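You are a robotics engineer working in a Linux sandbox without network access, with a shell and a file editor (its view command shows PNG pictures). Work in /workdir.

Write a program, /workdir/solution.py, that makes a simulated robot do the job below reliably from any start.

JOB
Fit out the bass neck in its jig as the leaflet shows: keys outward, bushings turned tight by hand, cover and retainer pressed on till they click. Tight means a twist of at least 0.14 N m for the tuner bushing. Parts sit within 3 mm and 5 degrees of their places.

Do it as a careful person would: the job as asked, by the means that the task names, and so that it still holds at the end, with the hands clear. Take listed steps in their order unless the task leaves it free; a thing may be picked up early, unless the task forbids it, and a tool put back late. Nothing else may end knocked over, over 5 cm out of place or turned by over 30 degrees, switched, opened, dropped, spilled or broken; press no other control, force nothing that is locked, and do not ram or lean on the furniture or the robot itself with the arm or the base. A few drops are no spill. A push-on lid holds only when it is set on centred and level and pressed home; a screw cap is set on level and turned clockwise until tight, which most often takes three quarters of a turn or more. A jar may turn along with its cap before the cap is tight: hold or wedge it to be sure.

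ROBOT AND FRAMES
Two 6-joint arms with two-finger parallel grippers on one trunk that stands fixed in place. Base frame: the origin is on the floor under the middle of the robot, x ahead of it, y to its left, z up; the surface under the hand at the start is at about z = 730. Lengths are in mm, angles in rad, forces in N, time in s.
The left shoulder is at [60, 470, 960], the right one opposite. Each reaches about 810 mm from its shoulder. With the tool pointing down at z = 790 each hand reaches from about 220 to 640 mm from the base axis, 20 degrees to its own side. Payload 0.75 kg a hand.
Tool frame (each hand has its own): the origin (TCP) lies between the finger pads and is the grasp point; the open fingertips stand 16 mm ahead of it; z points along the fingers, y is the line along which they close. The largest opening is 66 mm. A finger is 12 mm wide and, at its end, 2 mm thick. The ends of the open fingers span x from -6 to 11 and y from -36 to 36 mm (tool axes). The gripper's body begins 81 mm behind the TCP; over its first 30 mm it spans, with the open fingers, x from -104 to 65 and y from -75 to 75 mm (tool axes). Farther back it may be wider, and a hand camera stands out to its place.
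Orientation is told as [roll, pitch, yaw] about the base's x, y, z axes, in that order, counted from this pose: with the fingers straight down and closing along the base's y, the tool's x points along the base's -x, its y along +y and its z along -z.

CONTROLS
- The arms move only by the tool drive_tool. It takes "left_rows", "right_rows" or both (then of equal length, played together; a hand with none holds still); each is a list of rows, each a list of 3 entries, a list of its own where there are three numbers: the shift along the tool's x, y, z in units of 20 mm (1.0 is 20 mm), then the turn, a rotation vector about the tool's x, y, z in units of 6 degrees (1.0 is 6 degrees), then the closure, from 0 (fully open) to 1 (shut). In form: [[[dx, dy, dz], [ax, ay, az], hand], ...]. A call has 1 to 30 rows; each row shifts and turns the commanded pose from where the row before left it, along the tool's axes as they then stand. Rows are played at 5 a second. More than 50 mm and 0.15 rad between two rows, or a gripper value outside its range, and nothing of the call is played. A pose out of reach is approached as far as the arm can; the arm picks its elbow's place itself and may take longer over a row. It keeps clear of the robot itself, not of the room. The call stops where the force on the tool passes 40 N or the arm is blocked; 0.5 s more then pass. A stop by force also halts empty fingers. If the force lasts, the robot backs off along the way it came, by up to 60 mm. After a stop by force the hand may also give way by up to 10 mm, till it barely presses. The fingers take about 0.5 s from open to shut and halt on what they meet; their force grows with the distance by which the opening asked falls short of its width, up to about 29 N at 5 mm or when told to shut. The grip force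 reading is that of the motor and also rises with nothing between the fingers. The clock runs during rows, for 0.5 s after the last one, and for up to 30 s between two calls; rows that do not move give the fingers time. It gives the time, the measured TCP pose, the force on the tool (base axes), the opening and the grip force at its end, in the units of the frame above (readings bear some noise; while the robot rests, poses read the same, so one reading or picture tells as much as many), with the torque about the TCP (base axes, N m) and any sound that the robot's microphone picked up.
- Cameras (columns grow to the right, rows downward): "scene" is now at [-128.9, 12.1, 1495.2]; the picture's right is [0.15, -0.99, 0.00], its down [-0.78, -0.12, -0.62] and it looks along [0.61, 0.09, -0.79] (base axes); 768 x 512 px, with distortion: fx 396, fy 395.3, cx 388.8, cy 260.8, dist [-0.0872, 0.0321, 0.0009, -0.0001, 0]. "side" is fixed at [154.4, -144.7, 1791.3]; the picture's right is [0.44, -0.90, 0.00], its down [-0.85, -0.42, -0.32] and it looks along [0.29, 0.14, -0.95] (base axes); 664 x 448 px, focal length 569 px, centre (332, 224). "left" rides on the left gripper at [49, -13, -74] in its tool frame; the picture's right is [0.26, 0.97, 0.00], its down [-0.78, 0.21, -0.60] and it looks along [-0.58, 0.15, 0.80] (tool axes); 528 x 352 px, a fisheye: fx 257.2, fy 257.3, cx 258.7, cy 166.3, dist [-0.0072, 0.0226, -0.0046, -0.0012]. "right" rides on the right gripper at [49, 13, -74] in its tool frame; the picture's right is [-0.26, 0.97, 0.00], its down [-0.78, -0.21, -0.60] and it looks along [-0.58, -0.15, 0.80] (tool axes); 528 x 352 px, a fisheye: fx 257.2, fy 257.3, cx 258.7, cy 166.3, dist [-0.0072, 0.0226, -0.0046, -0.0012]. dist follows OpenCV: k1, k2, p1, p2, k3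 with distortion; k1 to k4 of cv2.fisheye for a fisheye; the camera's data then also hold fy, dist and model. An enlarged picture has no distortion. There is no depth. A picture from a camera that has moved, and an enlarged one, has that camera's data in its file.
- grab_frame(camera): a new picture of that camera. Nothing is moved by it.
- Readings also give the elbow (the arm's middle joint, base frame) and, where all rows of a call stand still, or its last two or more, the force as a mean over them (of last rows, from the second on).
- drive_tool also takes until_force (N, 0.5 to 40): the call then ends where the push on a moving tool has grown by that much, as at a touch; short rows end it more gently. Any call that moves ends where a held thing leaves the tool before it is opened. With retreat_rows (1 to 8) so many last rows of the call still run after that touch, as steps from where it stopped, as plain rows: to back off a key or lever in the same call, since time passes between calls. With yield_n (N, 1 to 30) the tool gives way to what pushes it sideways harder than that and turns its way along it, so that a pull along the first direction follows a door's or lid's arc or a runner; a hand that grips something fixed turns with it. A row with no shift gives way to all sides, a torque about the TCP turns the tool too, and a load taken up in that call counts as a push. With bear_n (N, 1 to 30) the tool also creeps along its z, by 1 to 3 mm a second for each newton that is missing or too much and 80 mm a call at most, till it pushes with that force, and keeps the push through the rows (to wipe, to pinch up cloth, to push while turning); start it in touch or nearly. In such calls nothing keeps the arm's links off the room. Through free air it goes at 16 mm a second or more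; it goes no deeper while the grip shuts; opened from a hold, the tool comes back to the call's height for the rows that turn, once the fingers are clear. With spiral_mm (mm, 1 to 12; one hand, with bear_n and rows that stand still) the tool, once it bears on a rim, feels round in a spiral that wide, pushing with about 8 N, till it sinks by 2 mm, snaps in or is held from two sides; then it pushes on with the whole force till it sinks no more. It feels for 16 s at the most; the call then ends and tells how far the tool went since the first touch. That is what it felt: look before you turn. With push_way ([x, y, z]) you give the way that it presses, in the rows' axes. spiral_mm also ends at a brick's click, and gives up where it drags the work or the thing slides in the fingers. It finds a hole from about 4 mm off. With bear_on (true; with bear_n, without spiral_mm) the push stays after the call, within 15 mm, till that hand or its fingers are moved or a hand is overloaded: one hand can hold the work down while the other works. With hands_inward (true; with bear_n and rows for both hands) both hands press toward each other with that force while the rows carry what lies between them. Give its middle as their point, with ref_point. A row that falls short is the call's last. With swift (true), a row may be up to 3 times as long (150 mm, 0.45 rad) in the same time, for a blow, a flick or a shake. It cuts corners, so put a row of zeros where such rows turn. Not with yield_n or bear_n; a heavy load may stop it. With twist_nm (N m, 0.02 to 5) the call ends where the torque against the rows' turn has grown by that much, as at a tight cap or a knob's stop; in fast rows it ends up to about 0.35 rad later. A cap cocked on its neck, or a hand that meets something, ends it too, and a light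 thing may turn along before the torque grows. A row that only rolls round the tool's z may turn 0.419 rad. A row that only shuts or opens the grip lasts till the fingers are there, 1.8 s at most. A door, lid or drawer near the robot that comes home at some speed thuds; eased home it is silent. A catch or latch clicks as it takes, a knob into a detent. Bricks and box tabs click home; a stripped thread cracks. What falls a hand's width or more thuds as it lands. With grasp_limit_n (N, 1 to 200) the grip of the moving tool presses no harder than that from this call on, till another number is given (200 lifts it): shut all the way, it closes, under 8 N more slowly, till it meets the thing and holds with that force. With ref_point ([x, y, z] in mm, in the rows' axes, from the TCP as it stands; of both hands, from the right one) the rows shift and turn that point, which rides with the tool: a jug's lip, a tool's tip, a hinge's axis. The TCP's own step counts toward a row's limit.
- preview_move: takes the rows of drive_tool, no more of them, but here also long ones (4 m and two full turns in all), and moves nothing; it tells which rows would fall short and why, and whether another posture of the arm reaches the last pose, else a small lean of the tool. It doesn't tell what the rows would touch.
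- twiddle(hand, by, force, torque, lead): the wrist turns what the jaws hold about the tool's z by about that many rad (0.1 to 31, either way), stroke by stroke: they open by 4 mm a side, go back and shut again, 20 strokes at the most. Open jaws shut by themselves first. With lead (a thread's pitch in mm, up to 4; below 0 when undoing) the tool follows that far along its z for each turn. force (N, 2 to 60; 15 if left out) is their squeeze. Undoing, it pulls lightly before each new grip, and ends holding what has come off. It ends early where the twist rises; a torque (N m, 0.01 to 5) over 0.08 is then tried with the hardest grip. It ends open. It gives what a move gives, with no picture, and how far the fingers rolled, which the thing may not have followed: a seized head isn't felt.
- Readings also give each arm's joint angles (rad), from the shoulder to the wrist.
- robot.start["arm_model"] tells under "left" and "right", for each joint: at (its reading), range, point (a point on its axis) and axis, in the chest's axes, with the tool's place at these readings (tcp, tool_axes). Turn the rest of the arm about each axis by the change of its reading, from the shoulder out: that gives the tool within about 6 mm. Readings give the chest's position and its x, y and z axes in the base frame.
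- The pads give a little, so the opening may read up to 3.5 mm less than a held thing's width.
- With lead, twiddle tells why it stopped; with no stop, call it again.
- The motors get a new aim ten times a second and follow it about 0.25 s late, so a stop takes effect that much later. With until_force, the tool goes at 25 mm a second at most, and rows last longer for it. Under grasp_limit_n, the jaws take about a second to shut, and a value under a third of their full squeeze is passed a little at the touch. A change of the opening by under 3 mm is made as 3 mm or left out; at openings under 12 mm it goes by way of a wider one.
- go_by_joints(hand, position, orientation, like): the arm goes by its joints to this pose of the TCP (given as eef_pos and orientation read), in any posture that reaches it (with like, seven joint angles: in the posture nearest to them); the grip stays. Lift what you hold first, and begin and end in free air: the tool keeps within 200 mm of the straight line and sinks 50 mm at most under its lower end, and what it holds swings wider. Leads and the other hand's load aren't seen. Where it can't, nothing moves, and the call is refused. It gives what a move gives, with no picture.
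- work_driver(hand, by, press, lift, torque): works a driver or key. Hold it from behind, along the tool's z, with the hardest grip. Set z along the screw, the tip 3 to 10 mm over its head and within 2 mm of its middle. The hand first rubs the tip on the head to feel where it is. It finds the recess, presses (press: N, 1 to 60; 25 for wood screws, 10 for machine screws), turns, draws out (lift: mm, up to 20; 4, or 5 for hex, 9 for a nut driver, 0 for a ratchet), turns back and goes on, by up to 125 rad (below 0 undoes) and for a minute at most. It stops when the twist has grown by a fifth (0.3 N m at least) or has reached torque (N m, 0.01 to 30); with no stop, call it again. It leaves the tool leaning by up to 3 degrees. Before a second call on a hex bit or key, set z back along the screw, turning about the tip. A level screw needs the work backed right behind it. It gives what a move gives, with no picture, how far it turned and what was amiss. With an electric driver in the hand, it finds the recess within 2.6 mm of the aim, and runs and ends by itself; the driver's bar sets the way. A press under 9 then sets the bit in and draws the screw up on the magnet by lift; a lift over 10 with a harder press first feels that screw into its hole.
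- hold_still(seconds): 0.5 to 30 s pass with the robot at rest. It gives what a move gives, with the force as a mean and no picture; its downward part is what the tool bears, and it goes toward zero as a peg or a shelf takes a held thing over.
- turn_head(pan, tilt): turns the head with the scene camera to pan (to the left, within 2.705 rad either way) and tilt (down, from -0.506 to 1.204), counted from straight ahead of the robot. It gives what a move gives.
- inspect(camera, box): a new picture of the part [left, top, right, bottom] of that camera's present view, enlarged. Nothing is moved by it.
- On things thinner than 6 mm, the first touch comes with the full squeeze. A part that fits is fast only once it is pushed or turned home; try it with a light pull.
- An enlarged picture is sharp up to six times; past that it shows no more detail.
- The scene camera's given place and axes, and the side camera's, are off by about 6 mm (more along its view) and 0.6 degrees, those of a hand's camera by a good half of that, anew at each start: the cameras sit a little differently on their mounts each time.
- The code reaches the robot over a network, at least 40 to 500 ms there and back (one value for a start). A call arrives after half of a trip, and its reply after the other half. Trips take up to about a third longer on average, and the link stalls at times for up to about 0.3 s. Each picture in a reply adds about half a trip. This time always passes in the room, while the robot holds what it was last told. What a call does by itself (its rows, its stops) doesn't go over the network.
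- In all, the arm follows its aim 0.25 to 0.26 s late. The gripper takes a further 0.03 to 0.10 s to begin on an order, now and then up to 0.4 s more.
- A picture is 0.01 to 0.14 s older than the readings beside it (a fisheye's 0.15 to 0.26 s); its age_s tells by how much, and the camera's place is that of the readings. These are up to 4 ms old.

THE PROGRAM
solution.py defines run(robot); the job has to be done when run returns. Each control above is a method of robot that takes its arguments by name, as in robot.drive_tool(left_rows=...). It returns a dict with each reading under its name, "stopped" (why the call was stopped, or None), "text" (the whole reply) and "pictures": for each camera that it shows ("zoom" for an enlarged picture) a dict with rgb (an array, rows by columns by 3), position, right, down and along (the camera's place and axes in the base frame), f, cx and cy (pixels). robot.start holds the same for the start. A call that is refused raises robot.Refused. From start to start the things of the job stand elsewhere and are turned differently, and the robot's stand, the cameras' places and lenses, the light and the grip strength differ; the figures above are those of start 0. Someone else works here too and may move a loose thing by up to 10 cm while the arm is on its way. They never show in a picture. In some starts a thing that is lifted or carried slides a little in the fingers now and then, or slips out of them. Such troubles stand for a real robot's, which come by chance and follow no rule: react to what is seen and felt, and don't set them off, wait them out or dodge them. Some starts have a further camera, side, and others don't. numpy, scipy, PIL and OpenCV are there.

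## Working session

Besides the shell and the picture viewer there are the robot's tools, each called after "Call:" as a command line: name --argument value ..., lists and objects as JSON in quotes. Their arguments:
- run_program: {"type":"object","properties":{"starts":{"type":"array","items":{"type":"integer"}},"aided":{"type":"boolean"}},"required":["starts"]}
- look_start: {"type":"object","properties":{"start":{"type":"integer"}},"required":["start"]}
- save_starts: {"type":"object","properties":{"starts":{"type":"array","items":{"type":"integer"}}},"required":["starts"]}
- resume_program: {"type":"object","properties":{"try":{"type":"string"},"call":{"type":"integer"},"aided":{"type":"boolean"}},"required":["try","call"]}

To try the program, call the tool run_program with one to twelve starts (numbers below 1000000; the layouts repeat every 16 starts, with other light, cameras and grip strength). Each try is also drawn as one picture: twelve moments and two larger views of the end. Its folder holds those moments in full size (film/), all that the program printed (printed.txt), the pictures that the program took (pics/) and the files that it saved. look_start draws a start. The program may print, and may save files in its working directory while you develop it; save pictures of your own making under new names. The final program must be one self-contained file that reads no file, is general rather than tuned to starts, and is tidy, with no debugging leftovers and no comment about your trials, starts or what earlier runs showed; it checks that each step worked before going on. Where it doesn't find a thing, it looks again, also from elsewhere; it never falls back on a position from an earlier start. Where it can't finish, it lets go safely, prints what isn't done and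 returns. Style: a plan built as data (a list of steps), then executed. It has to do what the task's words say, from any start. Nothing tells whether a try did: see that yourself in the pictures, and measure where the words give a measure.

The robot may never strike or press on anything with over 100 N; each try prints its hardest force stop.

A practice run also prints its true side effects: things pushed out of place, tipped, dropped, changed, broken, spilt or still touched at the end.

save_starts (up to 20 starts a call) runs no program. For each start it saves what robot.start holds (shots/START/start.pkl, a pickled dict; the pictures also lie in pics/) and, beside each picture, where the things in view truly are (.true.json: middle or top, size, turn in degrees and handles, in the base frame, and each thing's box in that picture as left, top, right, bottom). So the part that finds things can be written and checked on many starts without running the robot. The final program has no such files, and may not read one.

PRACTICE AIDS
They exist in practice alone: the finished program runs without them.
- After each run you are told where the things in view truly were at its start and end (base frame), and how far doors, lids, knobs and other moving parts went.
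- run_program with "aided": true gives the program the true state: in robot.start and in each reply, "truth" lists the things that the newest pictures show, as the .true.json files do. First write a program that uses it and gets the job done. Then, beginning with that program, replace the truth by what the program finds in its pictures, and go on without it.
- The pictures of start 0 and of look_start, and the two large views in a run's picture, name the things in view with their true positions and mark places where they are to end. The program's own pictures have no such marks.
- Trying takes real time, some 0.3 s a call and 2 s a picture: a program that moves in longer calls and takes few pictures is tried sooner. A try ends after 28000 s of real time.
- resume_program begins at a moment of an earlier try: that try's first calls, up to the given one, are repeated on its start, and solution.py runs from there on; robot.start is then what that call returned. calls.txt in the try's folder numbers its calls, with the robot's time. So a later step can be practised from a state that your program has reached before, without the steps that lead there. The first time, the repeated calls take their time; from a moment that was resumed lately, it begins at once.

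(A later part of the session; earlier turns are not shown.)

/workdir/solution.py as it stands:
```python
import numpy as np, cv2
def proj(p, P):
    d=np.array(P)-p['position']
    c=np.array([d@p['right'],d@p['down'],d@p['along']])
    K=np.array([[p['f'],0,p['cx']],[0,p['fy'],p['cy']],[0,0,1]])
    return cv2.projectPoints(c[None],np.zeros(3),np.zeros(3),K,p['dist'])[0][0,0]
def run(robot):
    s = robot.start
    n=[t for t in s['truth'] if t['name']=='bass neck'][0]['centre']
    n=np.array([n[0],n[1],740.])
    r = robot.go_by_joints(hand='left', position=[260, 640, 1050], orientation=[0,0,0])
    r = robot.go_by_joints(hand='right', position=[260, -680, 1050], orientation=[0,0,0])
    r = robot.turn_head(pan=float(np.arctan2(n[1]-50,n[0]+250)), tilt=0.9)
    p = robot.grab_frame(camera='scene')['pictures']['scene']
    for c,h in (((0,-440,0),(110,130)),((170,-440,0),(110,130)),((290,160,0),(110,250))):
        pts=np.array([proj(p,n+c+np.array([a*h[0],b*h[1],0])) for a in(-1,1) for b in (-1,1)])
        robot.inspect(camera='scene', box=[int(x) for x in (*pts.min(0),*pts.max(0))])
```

View /tmp/g0.png

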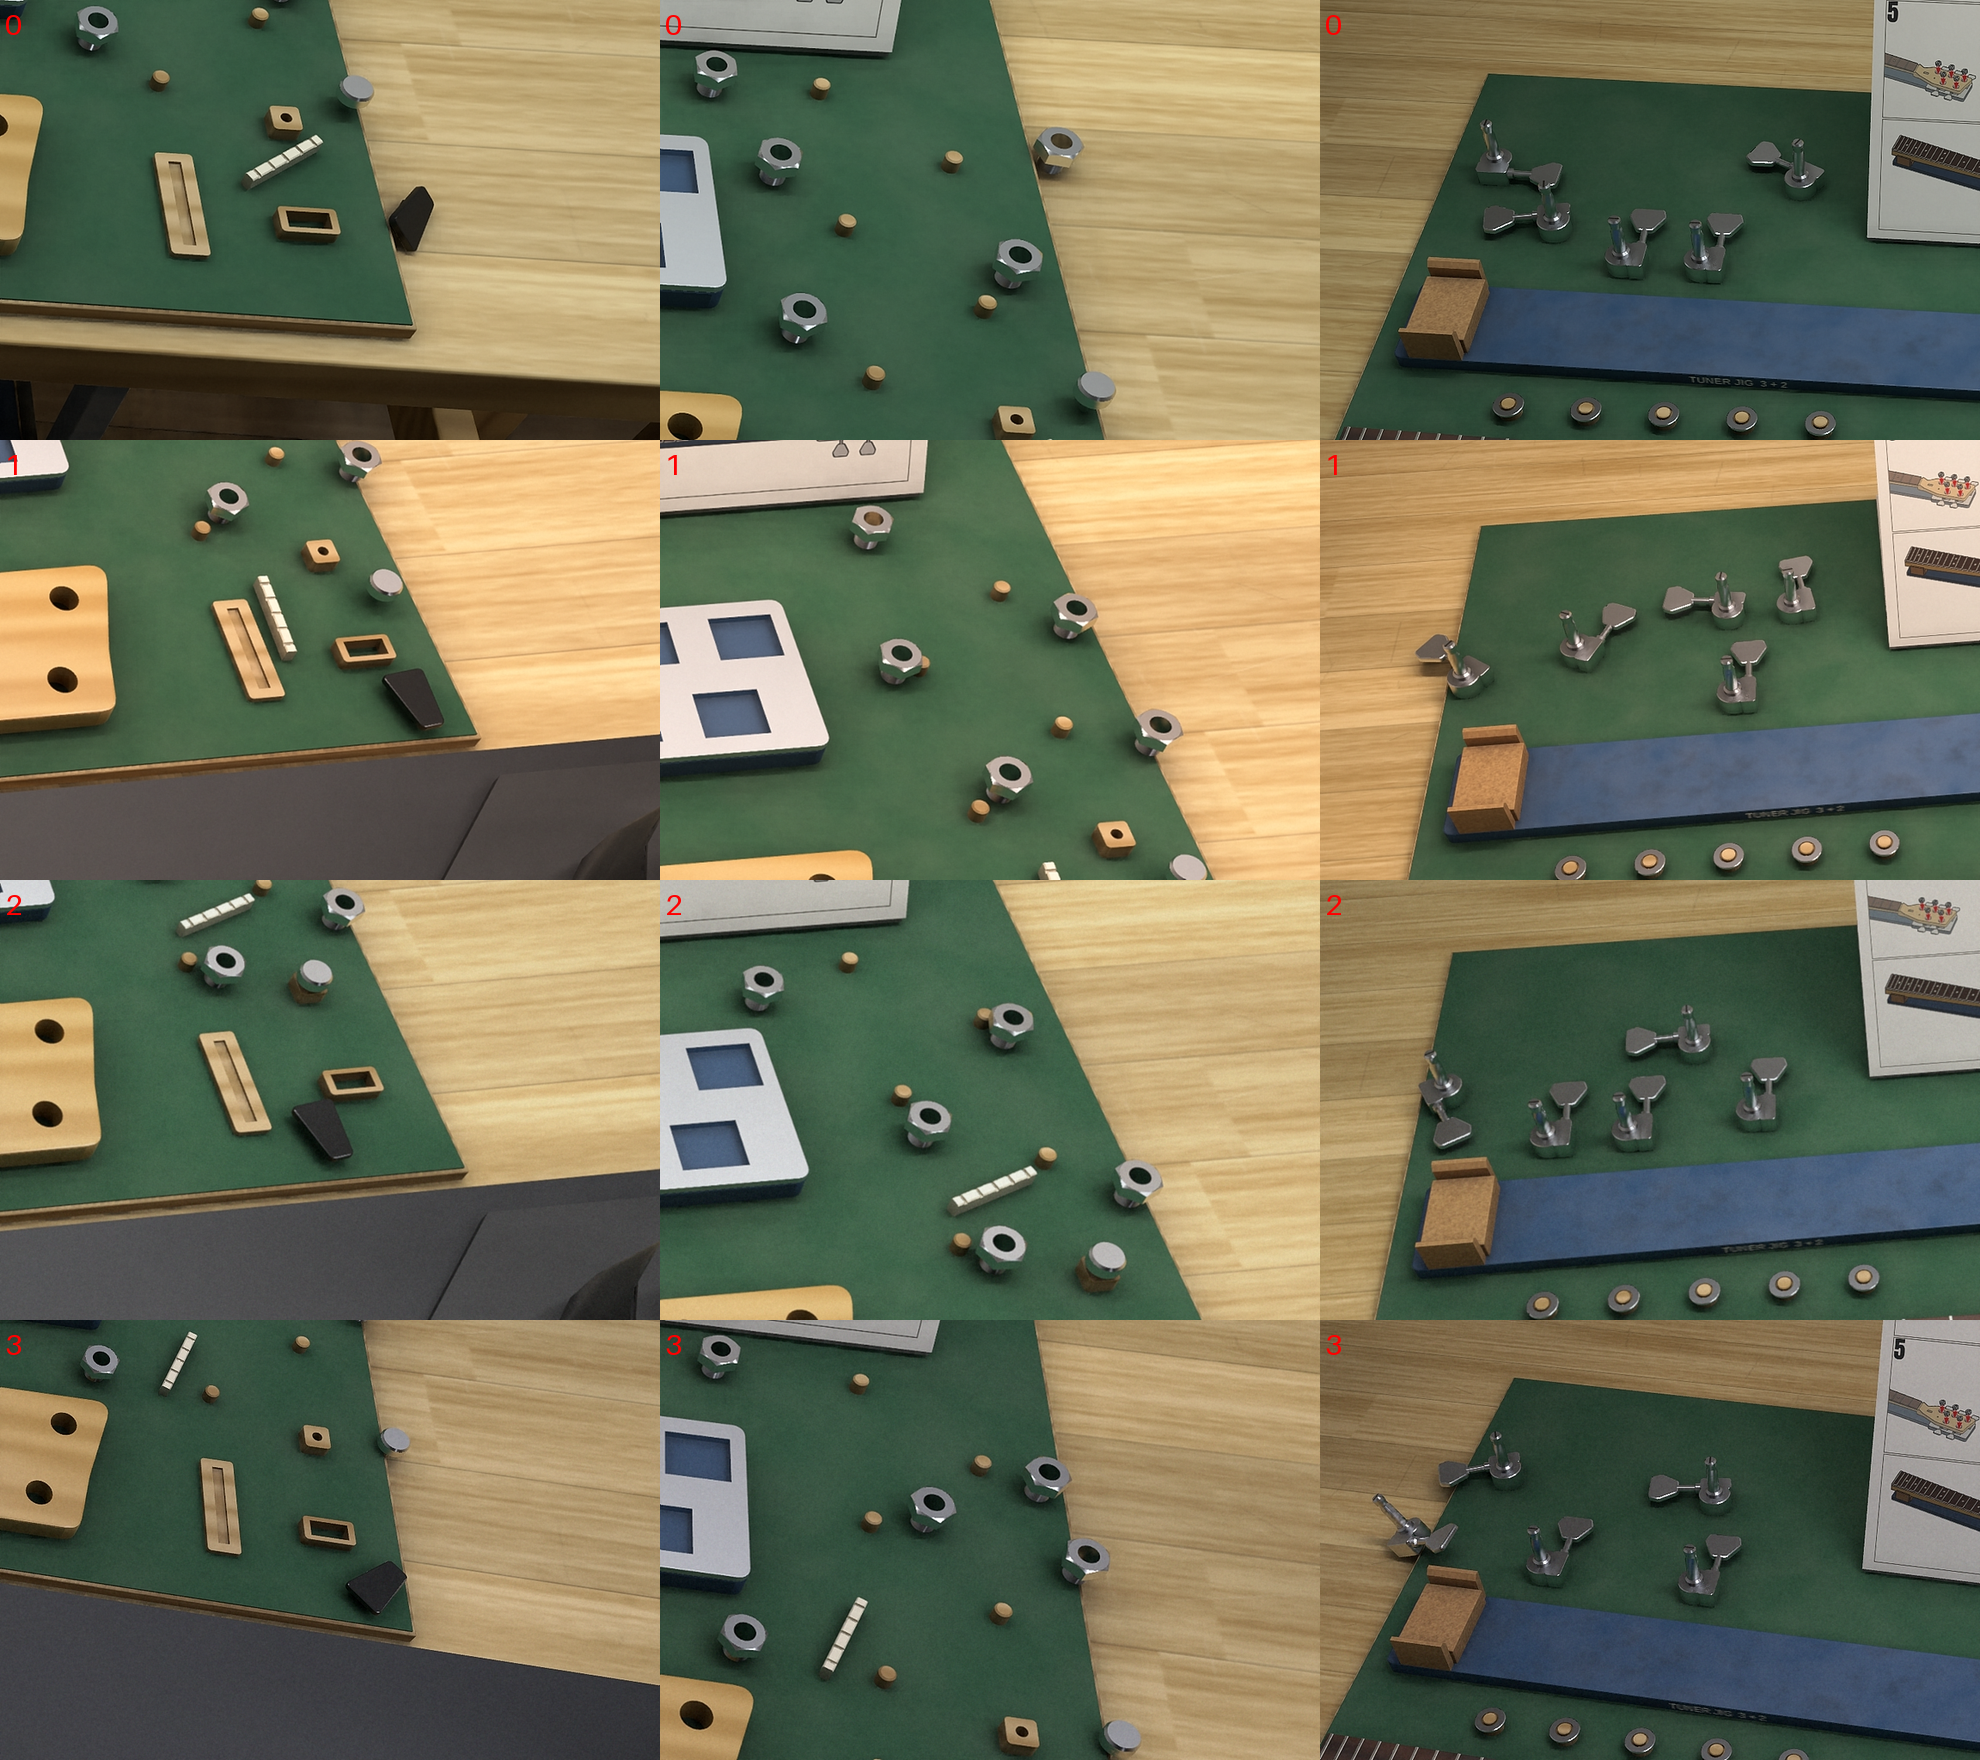

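View /tmp/g1.png

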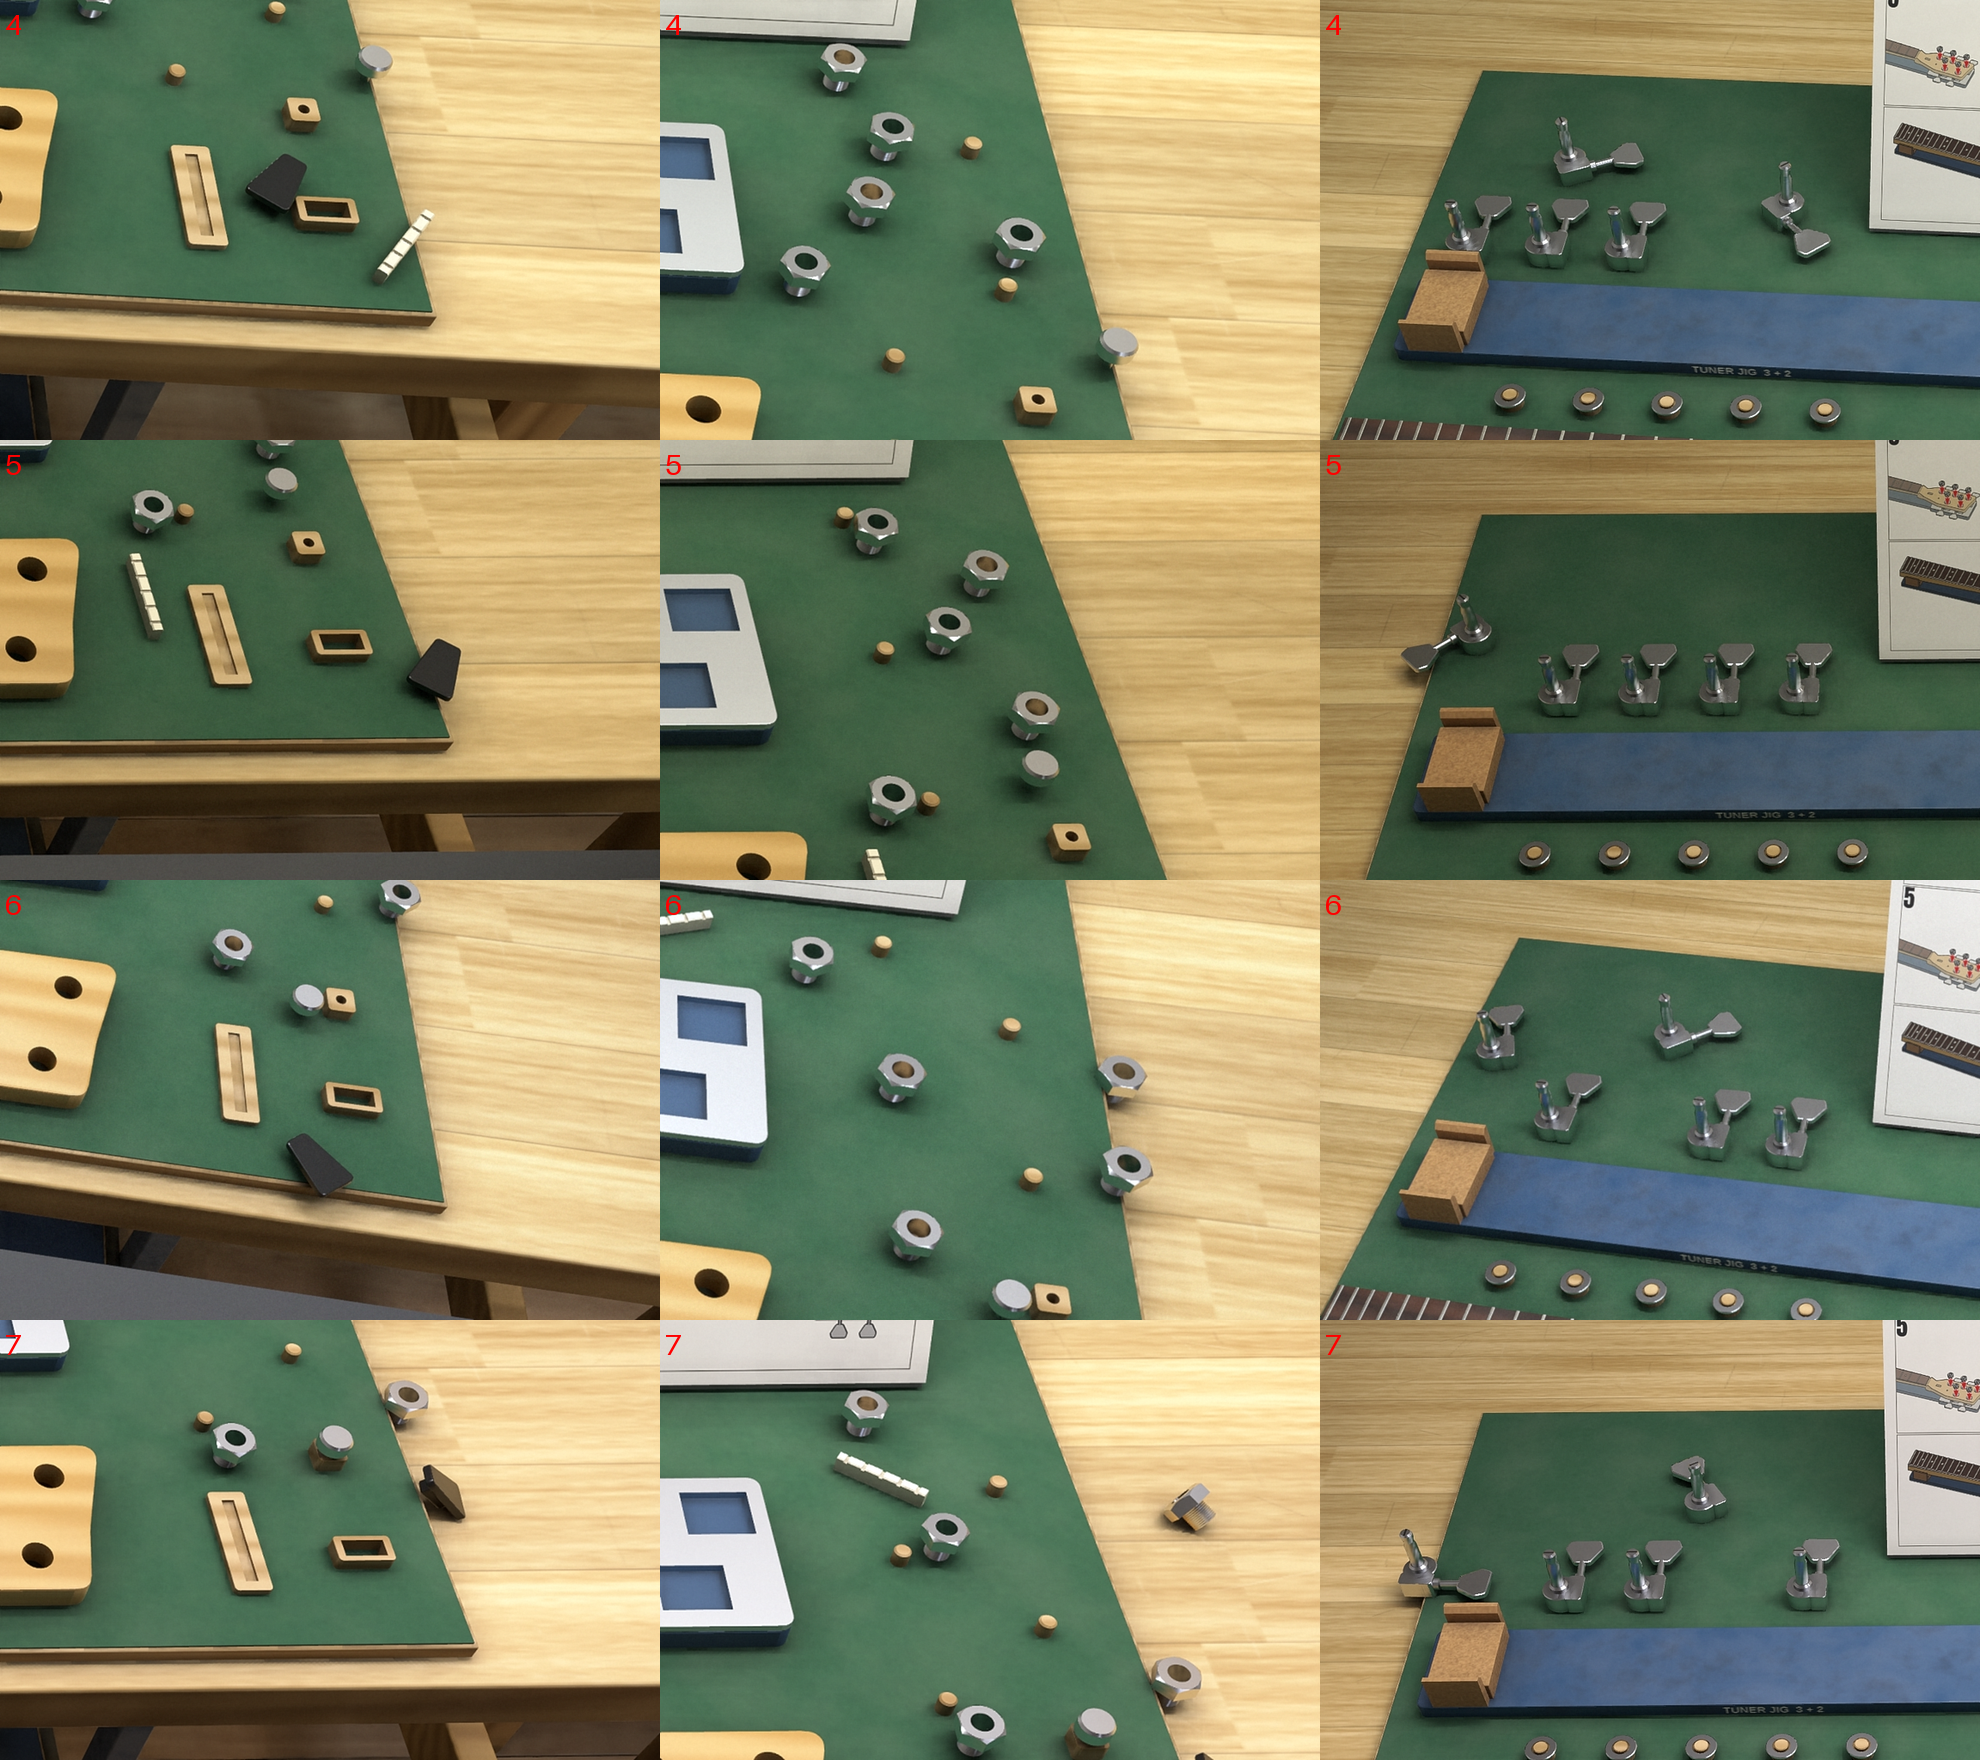

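View /tmp/g2.png

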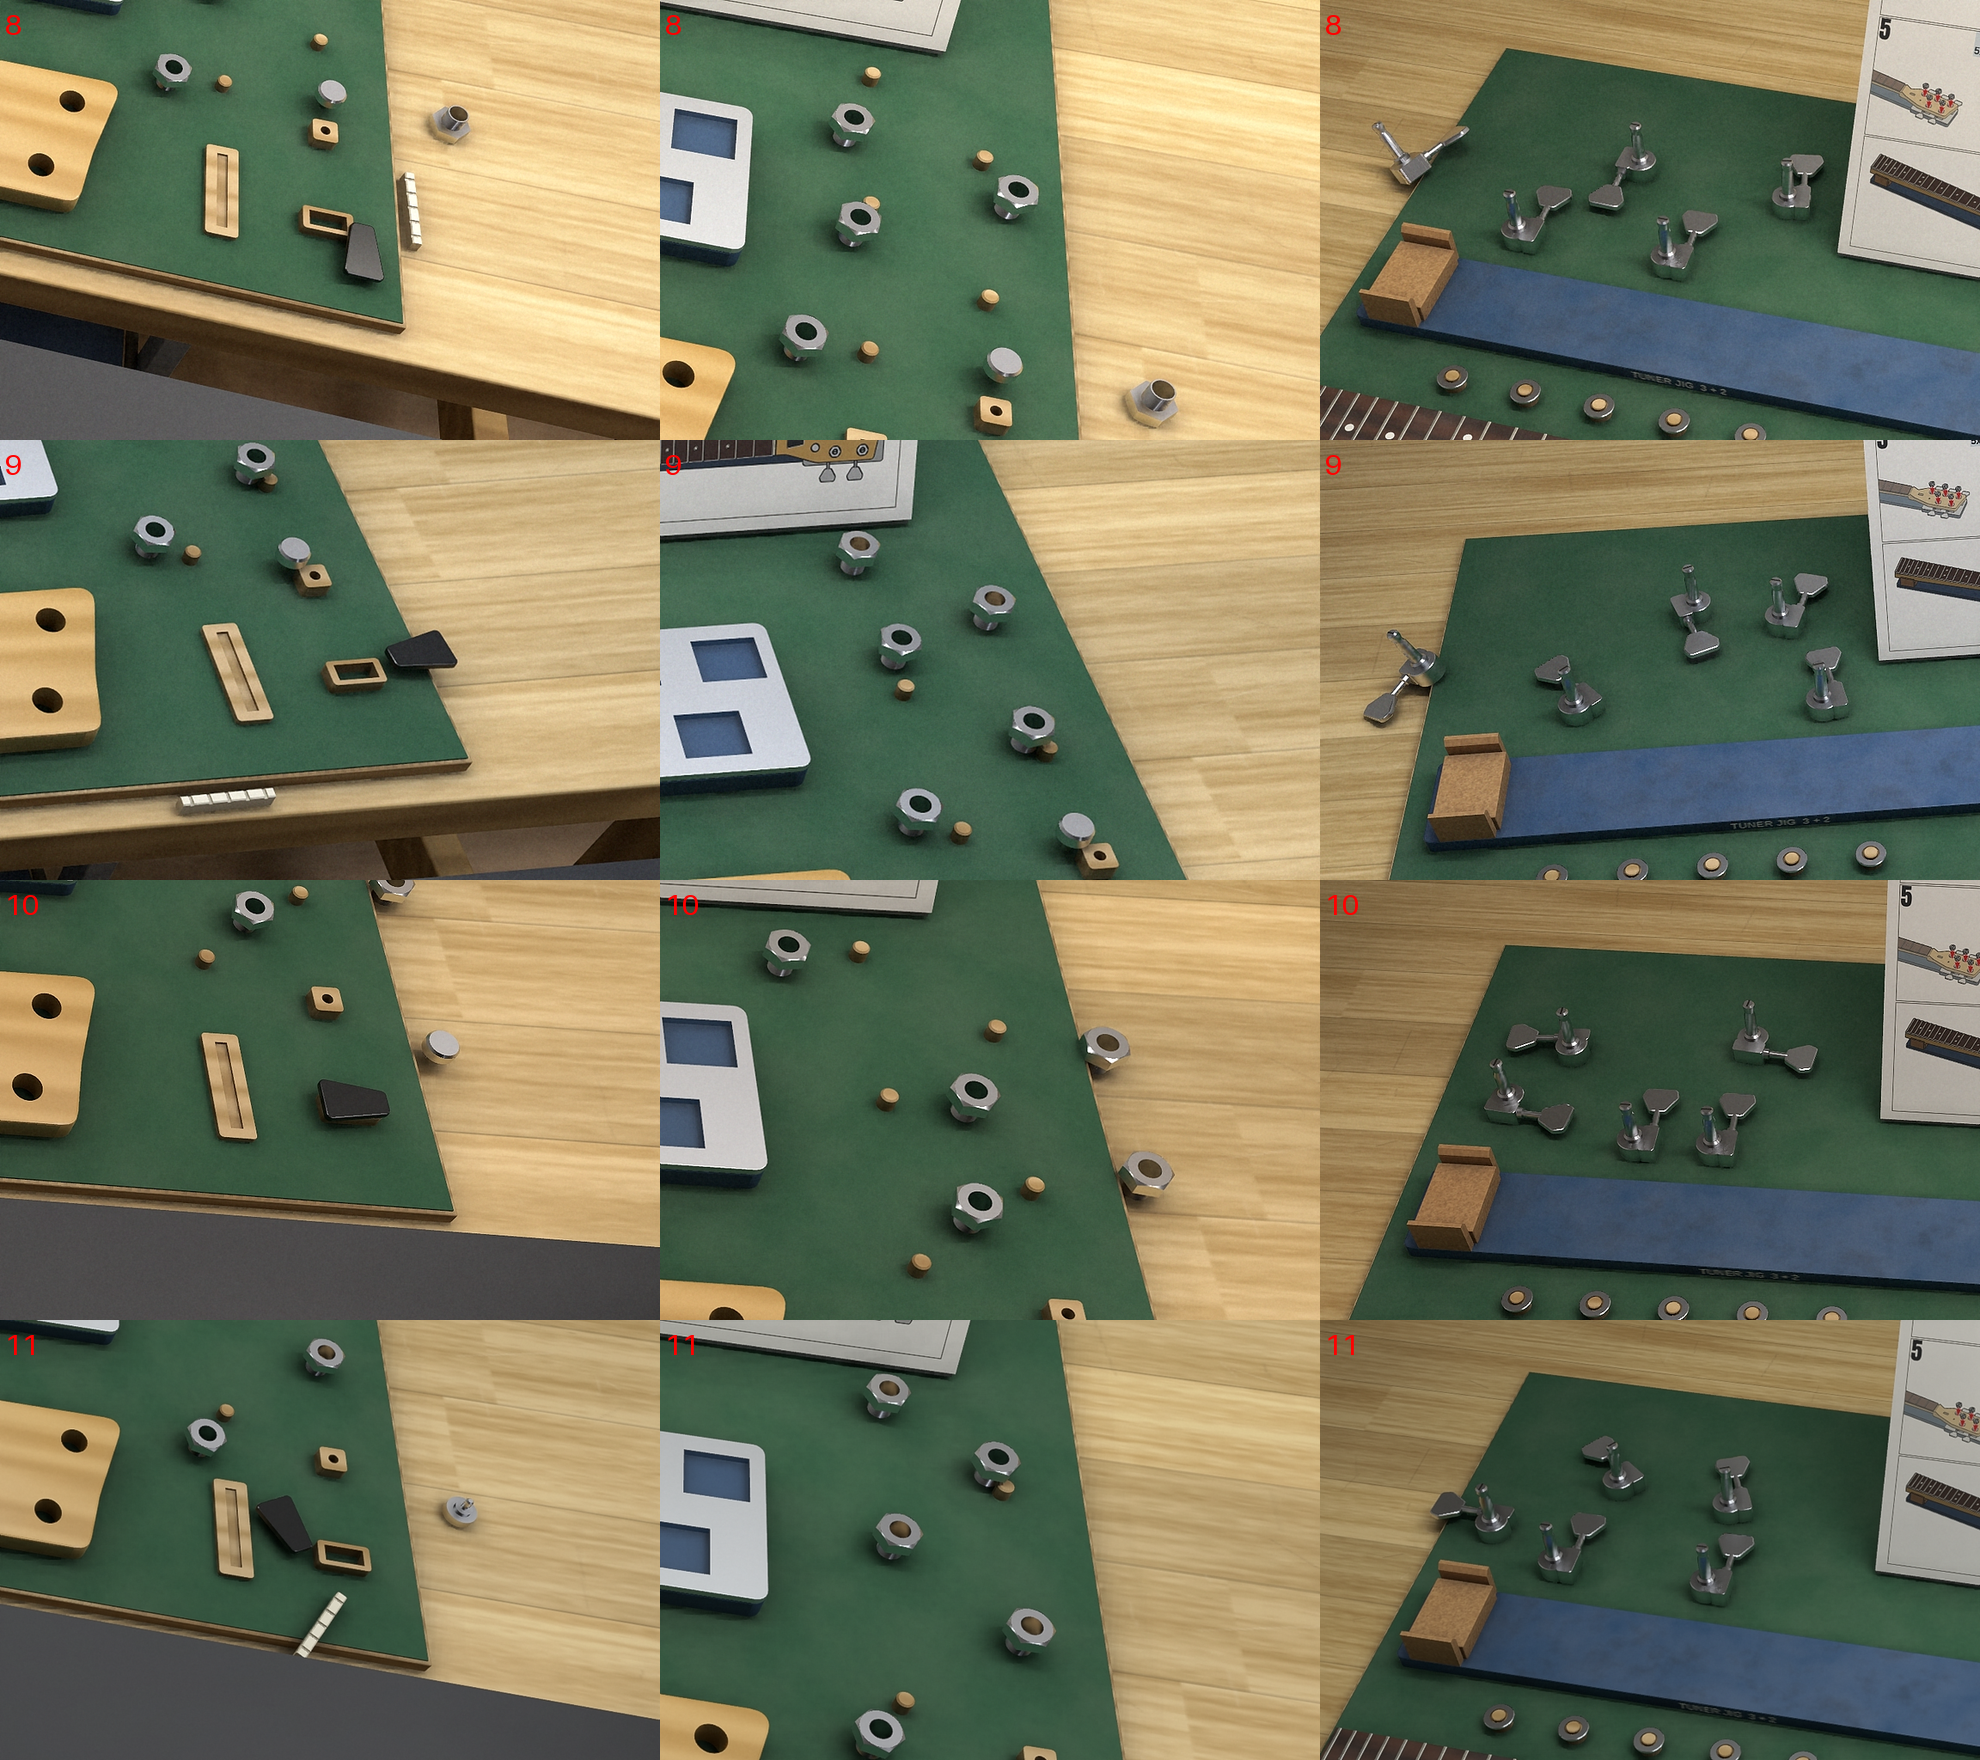

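View /tmp/g3.png

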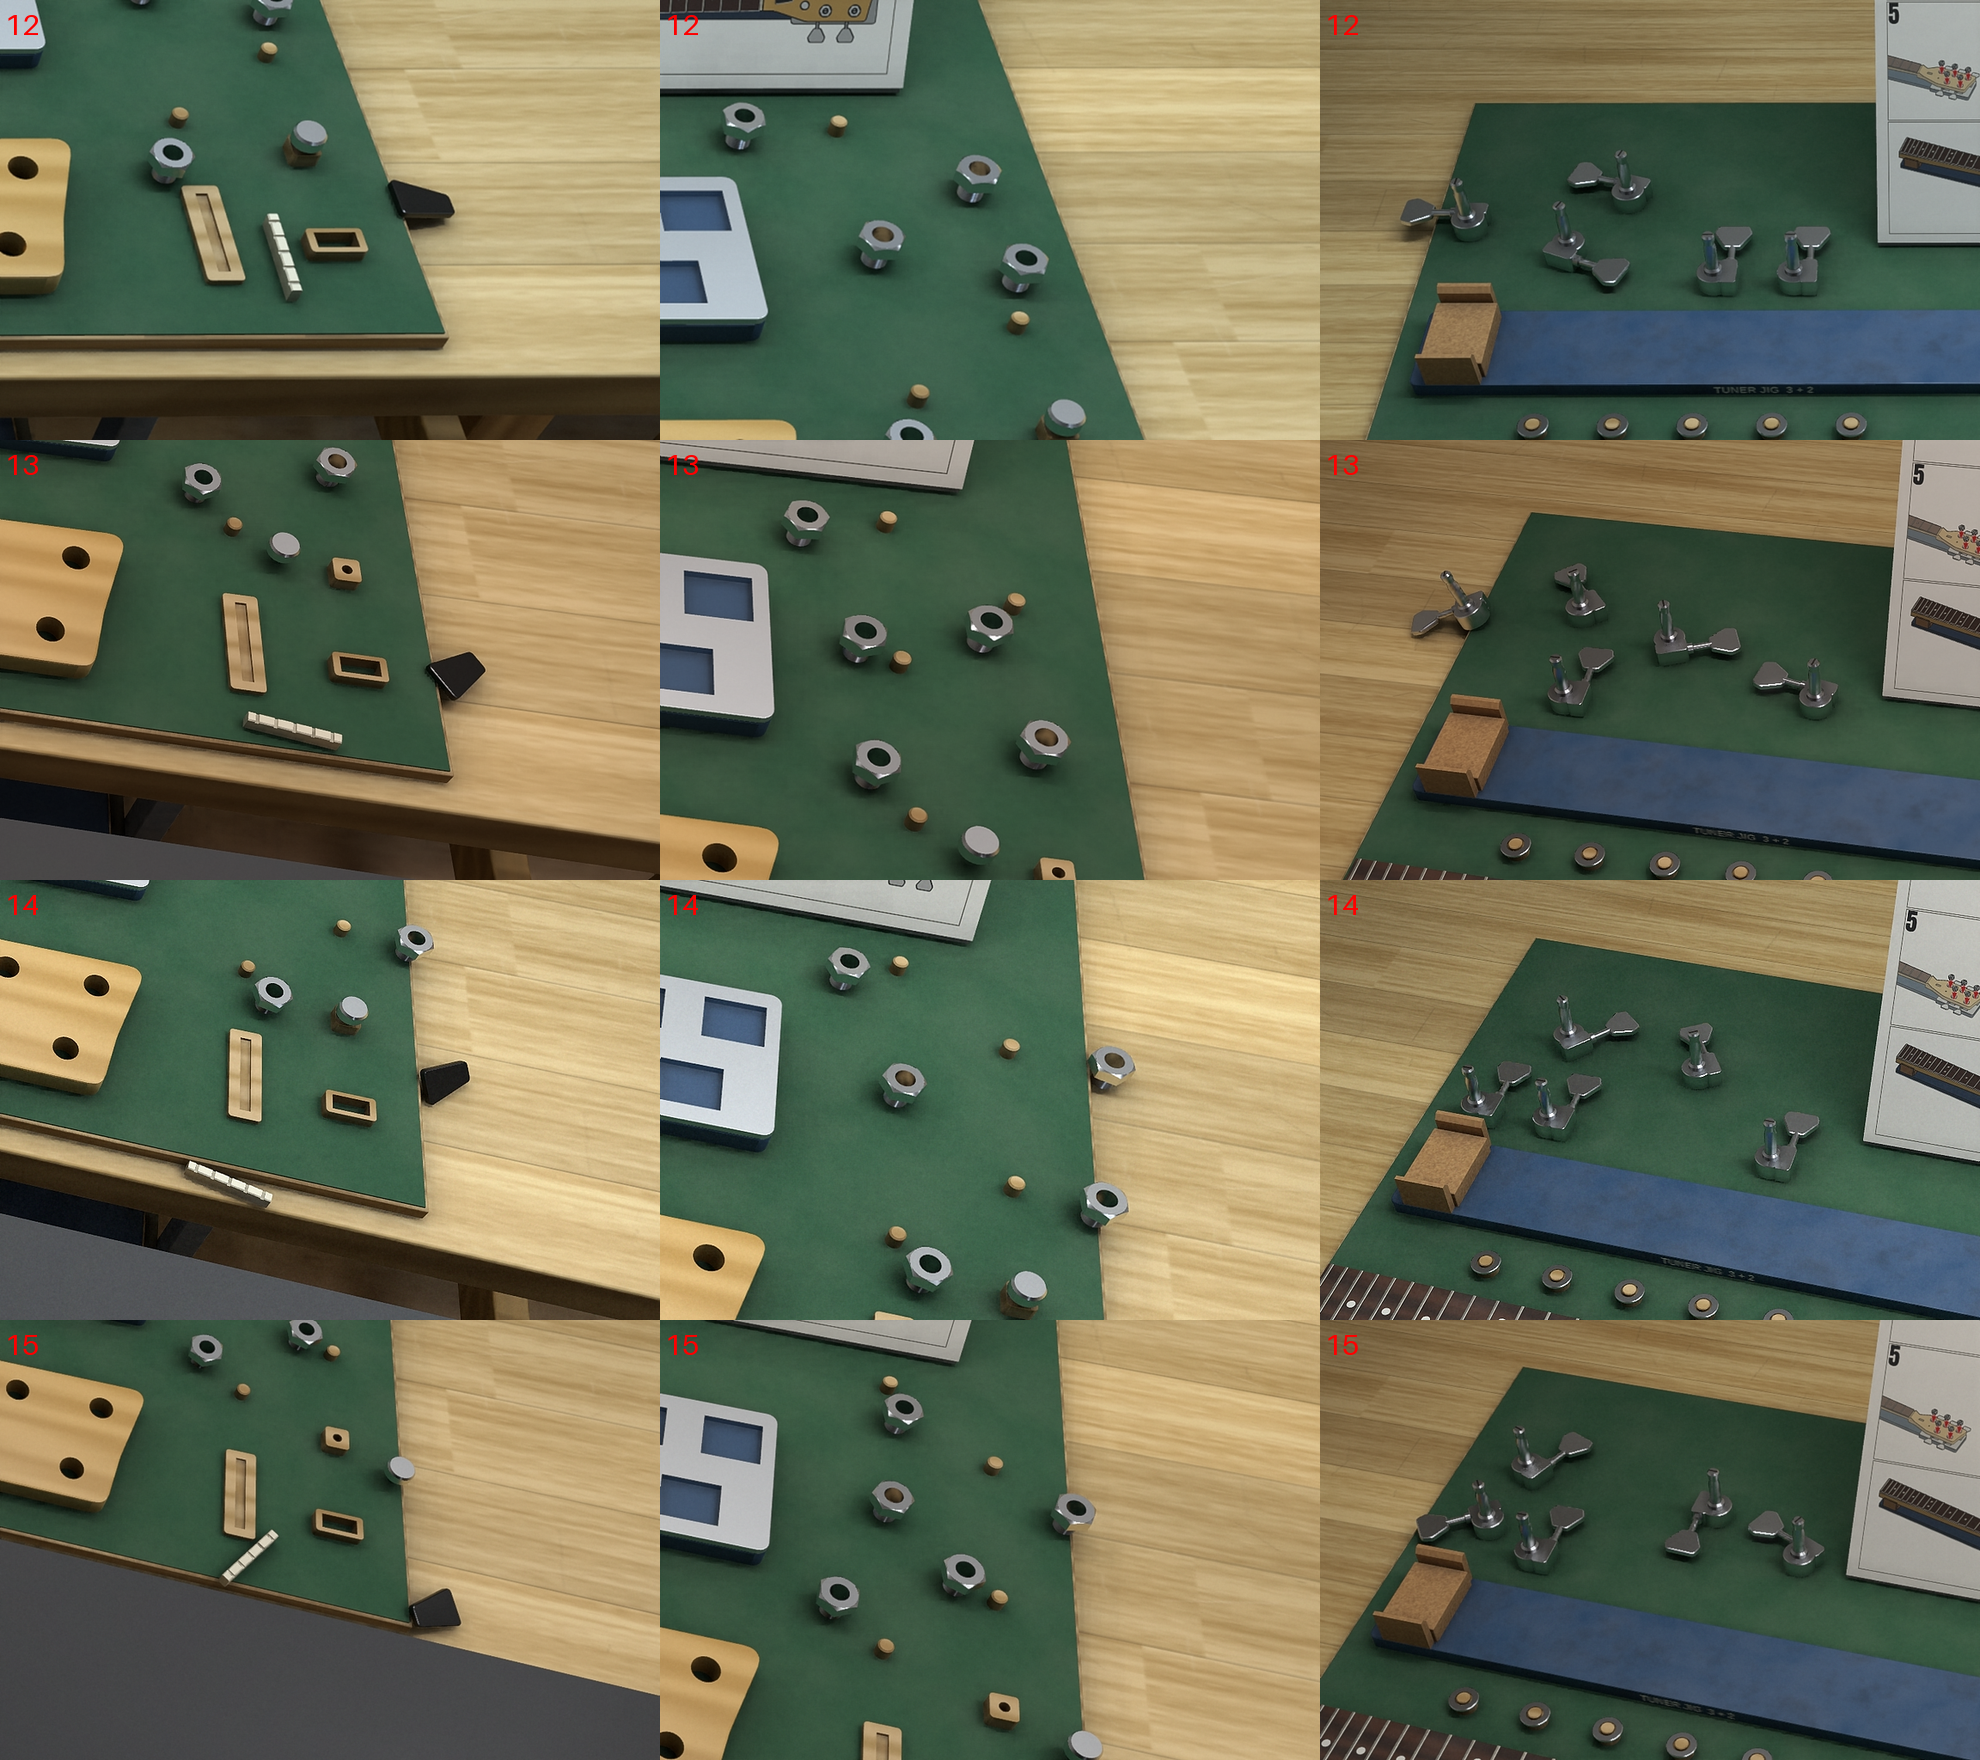

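```bash
mkdir -p /workdir/src /workdir/dev; cd /workdir; cat > dev/kin0.py <<'EOF'
import pickle, numpy as np
from scipy.spatial.transform import Rotation as Rot
np.set_printoptions(precision=3,suppress=True)
for s in (0,5):
  d=pickle.load(open(f'shots/{s}/start.pkl','rb'))
  for h in ('left','right'):
    m=d['arm_model'][h]
    P=np.array(m['point']);A=np.array(m['axis']);t=np.array(m['tcp']);X=np.array(m['tool_axes'])
    for j in range(7):
        if j==2: continue
        R=Rot.from_rotvec(-A[j]/np.linalg.norm(A[j])*m['at'][j]).as_matrix()
        P[j+1:]=(P[j+1:]-P[j])@R.T+P[j]; A[j+1:]=A[j+1:]@R.T; t=R@(t-P[j])+P[j]; X=X@R.T
    print(h); print(np.c_[P,A]); print(t); print(X)
EOF
python3 dev/kin0.py | head -48; python3 -c "import cv2,scipy,numpy;print(cv2.__version__,scipy.__version__,numpy.__version__)"; python3 -c "import matplotlib" 
```

```text
left
[[ 60.    470.    -48.      0.      0.     -1.   ]
 [ 60.    470.      0.     -0.      1.      0.   ]
 [ 60.    470.      0.      0.      0.      0.   ]
 [119.527 469.943 299.99   -0.      1.     -0.   ]
 [119.53  469.986 499.98   -0.      0.     -1.   ]
 [119.482 470.007 599.966  -0.      1.      0.   ]
 [119.407 469.969 704.771  -0.      0.     -1.   ]]
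[119.351 470.04  799.775]
[[ 1.    -0.001  0.001]
 [ 0.001  1.     0.   ]
 [-0.001 -0.     1.   ]]
right
[[  60.    -470.     -48.1      0.       0.       1.   ]
 [  60.    -470.       0.      -0.       1.       0.   ]
 [  60.    -470.       0.       0.       0.       0.   ]
 [ 119.548 -470.044  299.953   -0.       1.      -0.   ]
 [ 119.532 -470.029  499.959    0.       0.       1.   ]
 [ 119.573 -469.952  599.975    0.       1.       0.   ]
 [ 119.611 -470.033  704.686    0.      -0.       1.   ]]
[ 119.574 -470.009  799.694]
[[ 1.     0.001  0.001]
 [-0.001  1.     0.   ]
 [-0.001 -0.     1.   ]]
left
[[ 60.    470.    -48.1     0.      0.     -1.   ]
 [ 60.    470.      0.     -0.      1.      0.   ]
 [ 60.    470.      0.      0.      0.      0.   ]
 [119.588 469.981 300.051  -0.      1.     -0.   ]
 [119.658 470.05  500.018   0.     -0.     -1.   ]
 [119.592 469.975 599.991   0.      1.     -0.   ]
 [119.604 469.969 704.801  -0.     -0.     -1.   ]]
[119.507 469.982 799.709]
[[ 1.    -0.001  0.001]
 [ 0.001  1.    -0.   ]
 [-0.001  0.     1.   ]]
right
[[  60.    -470.     -48.       0.       0.       1.   ]
 [  60.    -470.      -0.       0.       1.       0.   ]
 [  60.    -470.      -0.       0.       0.       0.   ]
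 [ 119.572 -469.961  299.97     0.       1.       0.   ]
 [ 119.524 -470.015  499.953    0.       0.       1.   ]
 [ 119.597 -469.999  599.912   -0.       1.       0.   ]
 [ 119.543 -469.969  704.618    0.      -0.       1.   ]]
[ 119.493 -470.001  799.624]
[[ 1.     0.001  0.001]
 [-0.001  1.     0.   ]
 [-0.001 -0.     1.   ]]
4.12.0 1.16.1 2.3.5Traceback (most recent call last):
  File "<string>", line 1, in <module>
    import matplotlib
ModuleNotFoundError: No module named 'matplotlib'
```

```bash
cd /workdir; cat > dev/base0.py <<'EOF'
import os, pickle, time
import cv2
import numpy as np
from scipy.spatial.transform import Rotation

def rot(v): return Rotation.from_rotvec(v).as_matrix()
def rotvec(R): return Rotation.from_matrix(R).as_rotvec()
def rx(a): c,s=np.cos(a),np.sin(a); return np.array([[1,0,0],[0,c,-s],[0,s,c]])
def ry(a): c,s=np.cos(a),np.sin(a); return np.array([[c,0,s],[0,1,0],[-s,0,c]])
def rz(a): c,s=np.cos(a),np.sin(a); return np.array([[c,-s,0],[s,c,0],[0,0,1]])
def pose(R=None,p=(0,0,0)):
    T=np.eye(4)
    if R is not None: T[:3,:3]=R
    T[:3,3]=p
    return T
def inv(T): return pose(T[:3,:3].T,-T[:3,:3].T@T[:3,3])
DOWN=np.diag([-1.,1,-1])
def from_rpy(o): return rz(o[2])@ry(o[1])@rx(o[0])@DOWN
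SIDE={'left':-1,'right':1}
UP=np.array([59.55,0,300.]); FORE=300.; HAND=199.7
def fk(h,q):
    s=SIDE[h]
    R=rz(s*q[0])@ry(q[1]); p=np.array([60,-470.*s,960])+R@UP
    R=R@ry(q[2]); p=p+R[:,2]*FORE
    R=R@rz(s*q[3])@ry(q[4])@rz(s*q[5])
    return pose(R,p+R[:,2]*HAND)
def ik(h,T):
    s=SIDE[h]
    w=T[:3,3]-T[:3,2]*HAND-np.array([60,-470.*s,960])
    a=np.arctan2(w[1],w[0]); r=np.hypot(w[0],w[1]); L=np.linalg.norm(UP); b=np.arctan2(UP[0],UP[2])
    c=(r*r+w[2]**2-L*L-FORE**2)/(2*L*FORE)
    if abs(c)>1: return None
    e=np.arccos(c)
    q2=np.arctan2(r,w[2])-np.arctan2(FORE*np.sin(e),L+FORE*np.cos(e))-b
    q4=e+b
    M=(rz(a)@ry(q2+q4)).T@T[:3,:3]
    return np.array([s*a,q2,q4,s*np.arctan2(M[1,2],M[0,2]),np.arccos(np.clip(M[2,2],-1,1)),s*np.arctan2(M[2,1],-M[2,0])])
def read(r,h): return pose(from_rpy(r[h+'_orientation']),r[h+'_eef_pos'])
def tool(p,yaw=0,tilt=0): return pose(rz(yaw)@ry(-tilt)@DOWN,p)
def rows_between(A,B,g,mm=40,rad=0.13):
    v=rotvec(A[:3,:3].T@B[:3,:3]); d=B[:3,3]-A[:3,3]
    n=max(1,int(np.ceil(max(np.linalg.norm(d)/mm,np.linalg.norm(v)/rad))))
    return [[list((A[:3,:3]@rot(v*i/n)).T@d/n/20),list(v/n/np.radians(6)),g] for i in range(n)]
class Arm:
    def __init__(s,robot,h):
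        s.robot=robot; s.h=h; s.r=robot.start; s.cmd=read(s.r,h); s.g=0.
    def go(s,T,g=None,mm=40,rad=0.13,wait=1,**kw):
        if g is not None: s.g=g
        rows=rows_between(s.cmd,T,s.g,mm,rad)+[[[0,0,0],[0,0,0],s.g]]*wait
        for i in range(0,len(rows),30):
            s.r=s.robot.drive_tool(**{s.h+'_rows':rows[i:i+30]},**kw)
        s.cmd=T.copy()
        return s.r
    @property
    def T(s): return read(s.r,s.h)
np.set_printoptions(precision=2,suppress=True,linewidth=200)
EOF
cat dev/base0.py > solution.py; cat >> solution.py <<'EOF'
def run(robot):
    print(os.getcwd(), os.path.exists('/workdir/dev/base0.py'), os.cpu_count())
    a=Arm(robot,'right')
    def rep(tag):
        q=ik('right',a.T); qc=ik('right',a.cmd)
        print(tag,'t',a.r['t'],'p-cmd',a.T[:3,3]-a.cmd[:3,3],'dq mrad',np.round((q-qc)*1000,1),'F',np.array(a.r['right_ft_force']),np.array(a.r['right_moment']))
    rep('start')
    r=a.go(tool([500,-200,850],0.5,0.2)); print(list(r), list(r.get('pictures',{}))); print(r['text'])
    rep('moved')
    for i in range(3): a.go(a.cmd); rep('zero')
    a.r=robot.hold_still(seconds=3); rep('hold')
    for ax in range(3):
        for d in (1,1,1,1,2,2,-1,-1,-1,-1,-2,-2,-2,-2,4):
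            T=a.cmd.copy(); T[ax,3]+=d; p=a.T[:3,3]; a.go(T); rep(f'ax{ax} {d:2d} {a.T[:3,3]-p}')
EOF
```

```text
(no output)
```

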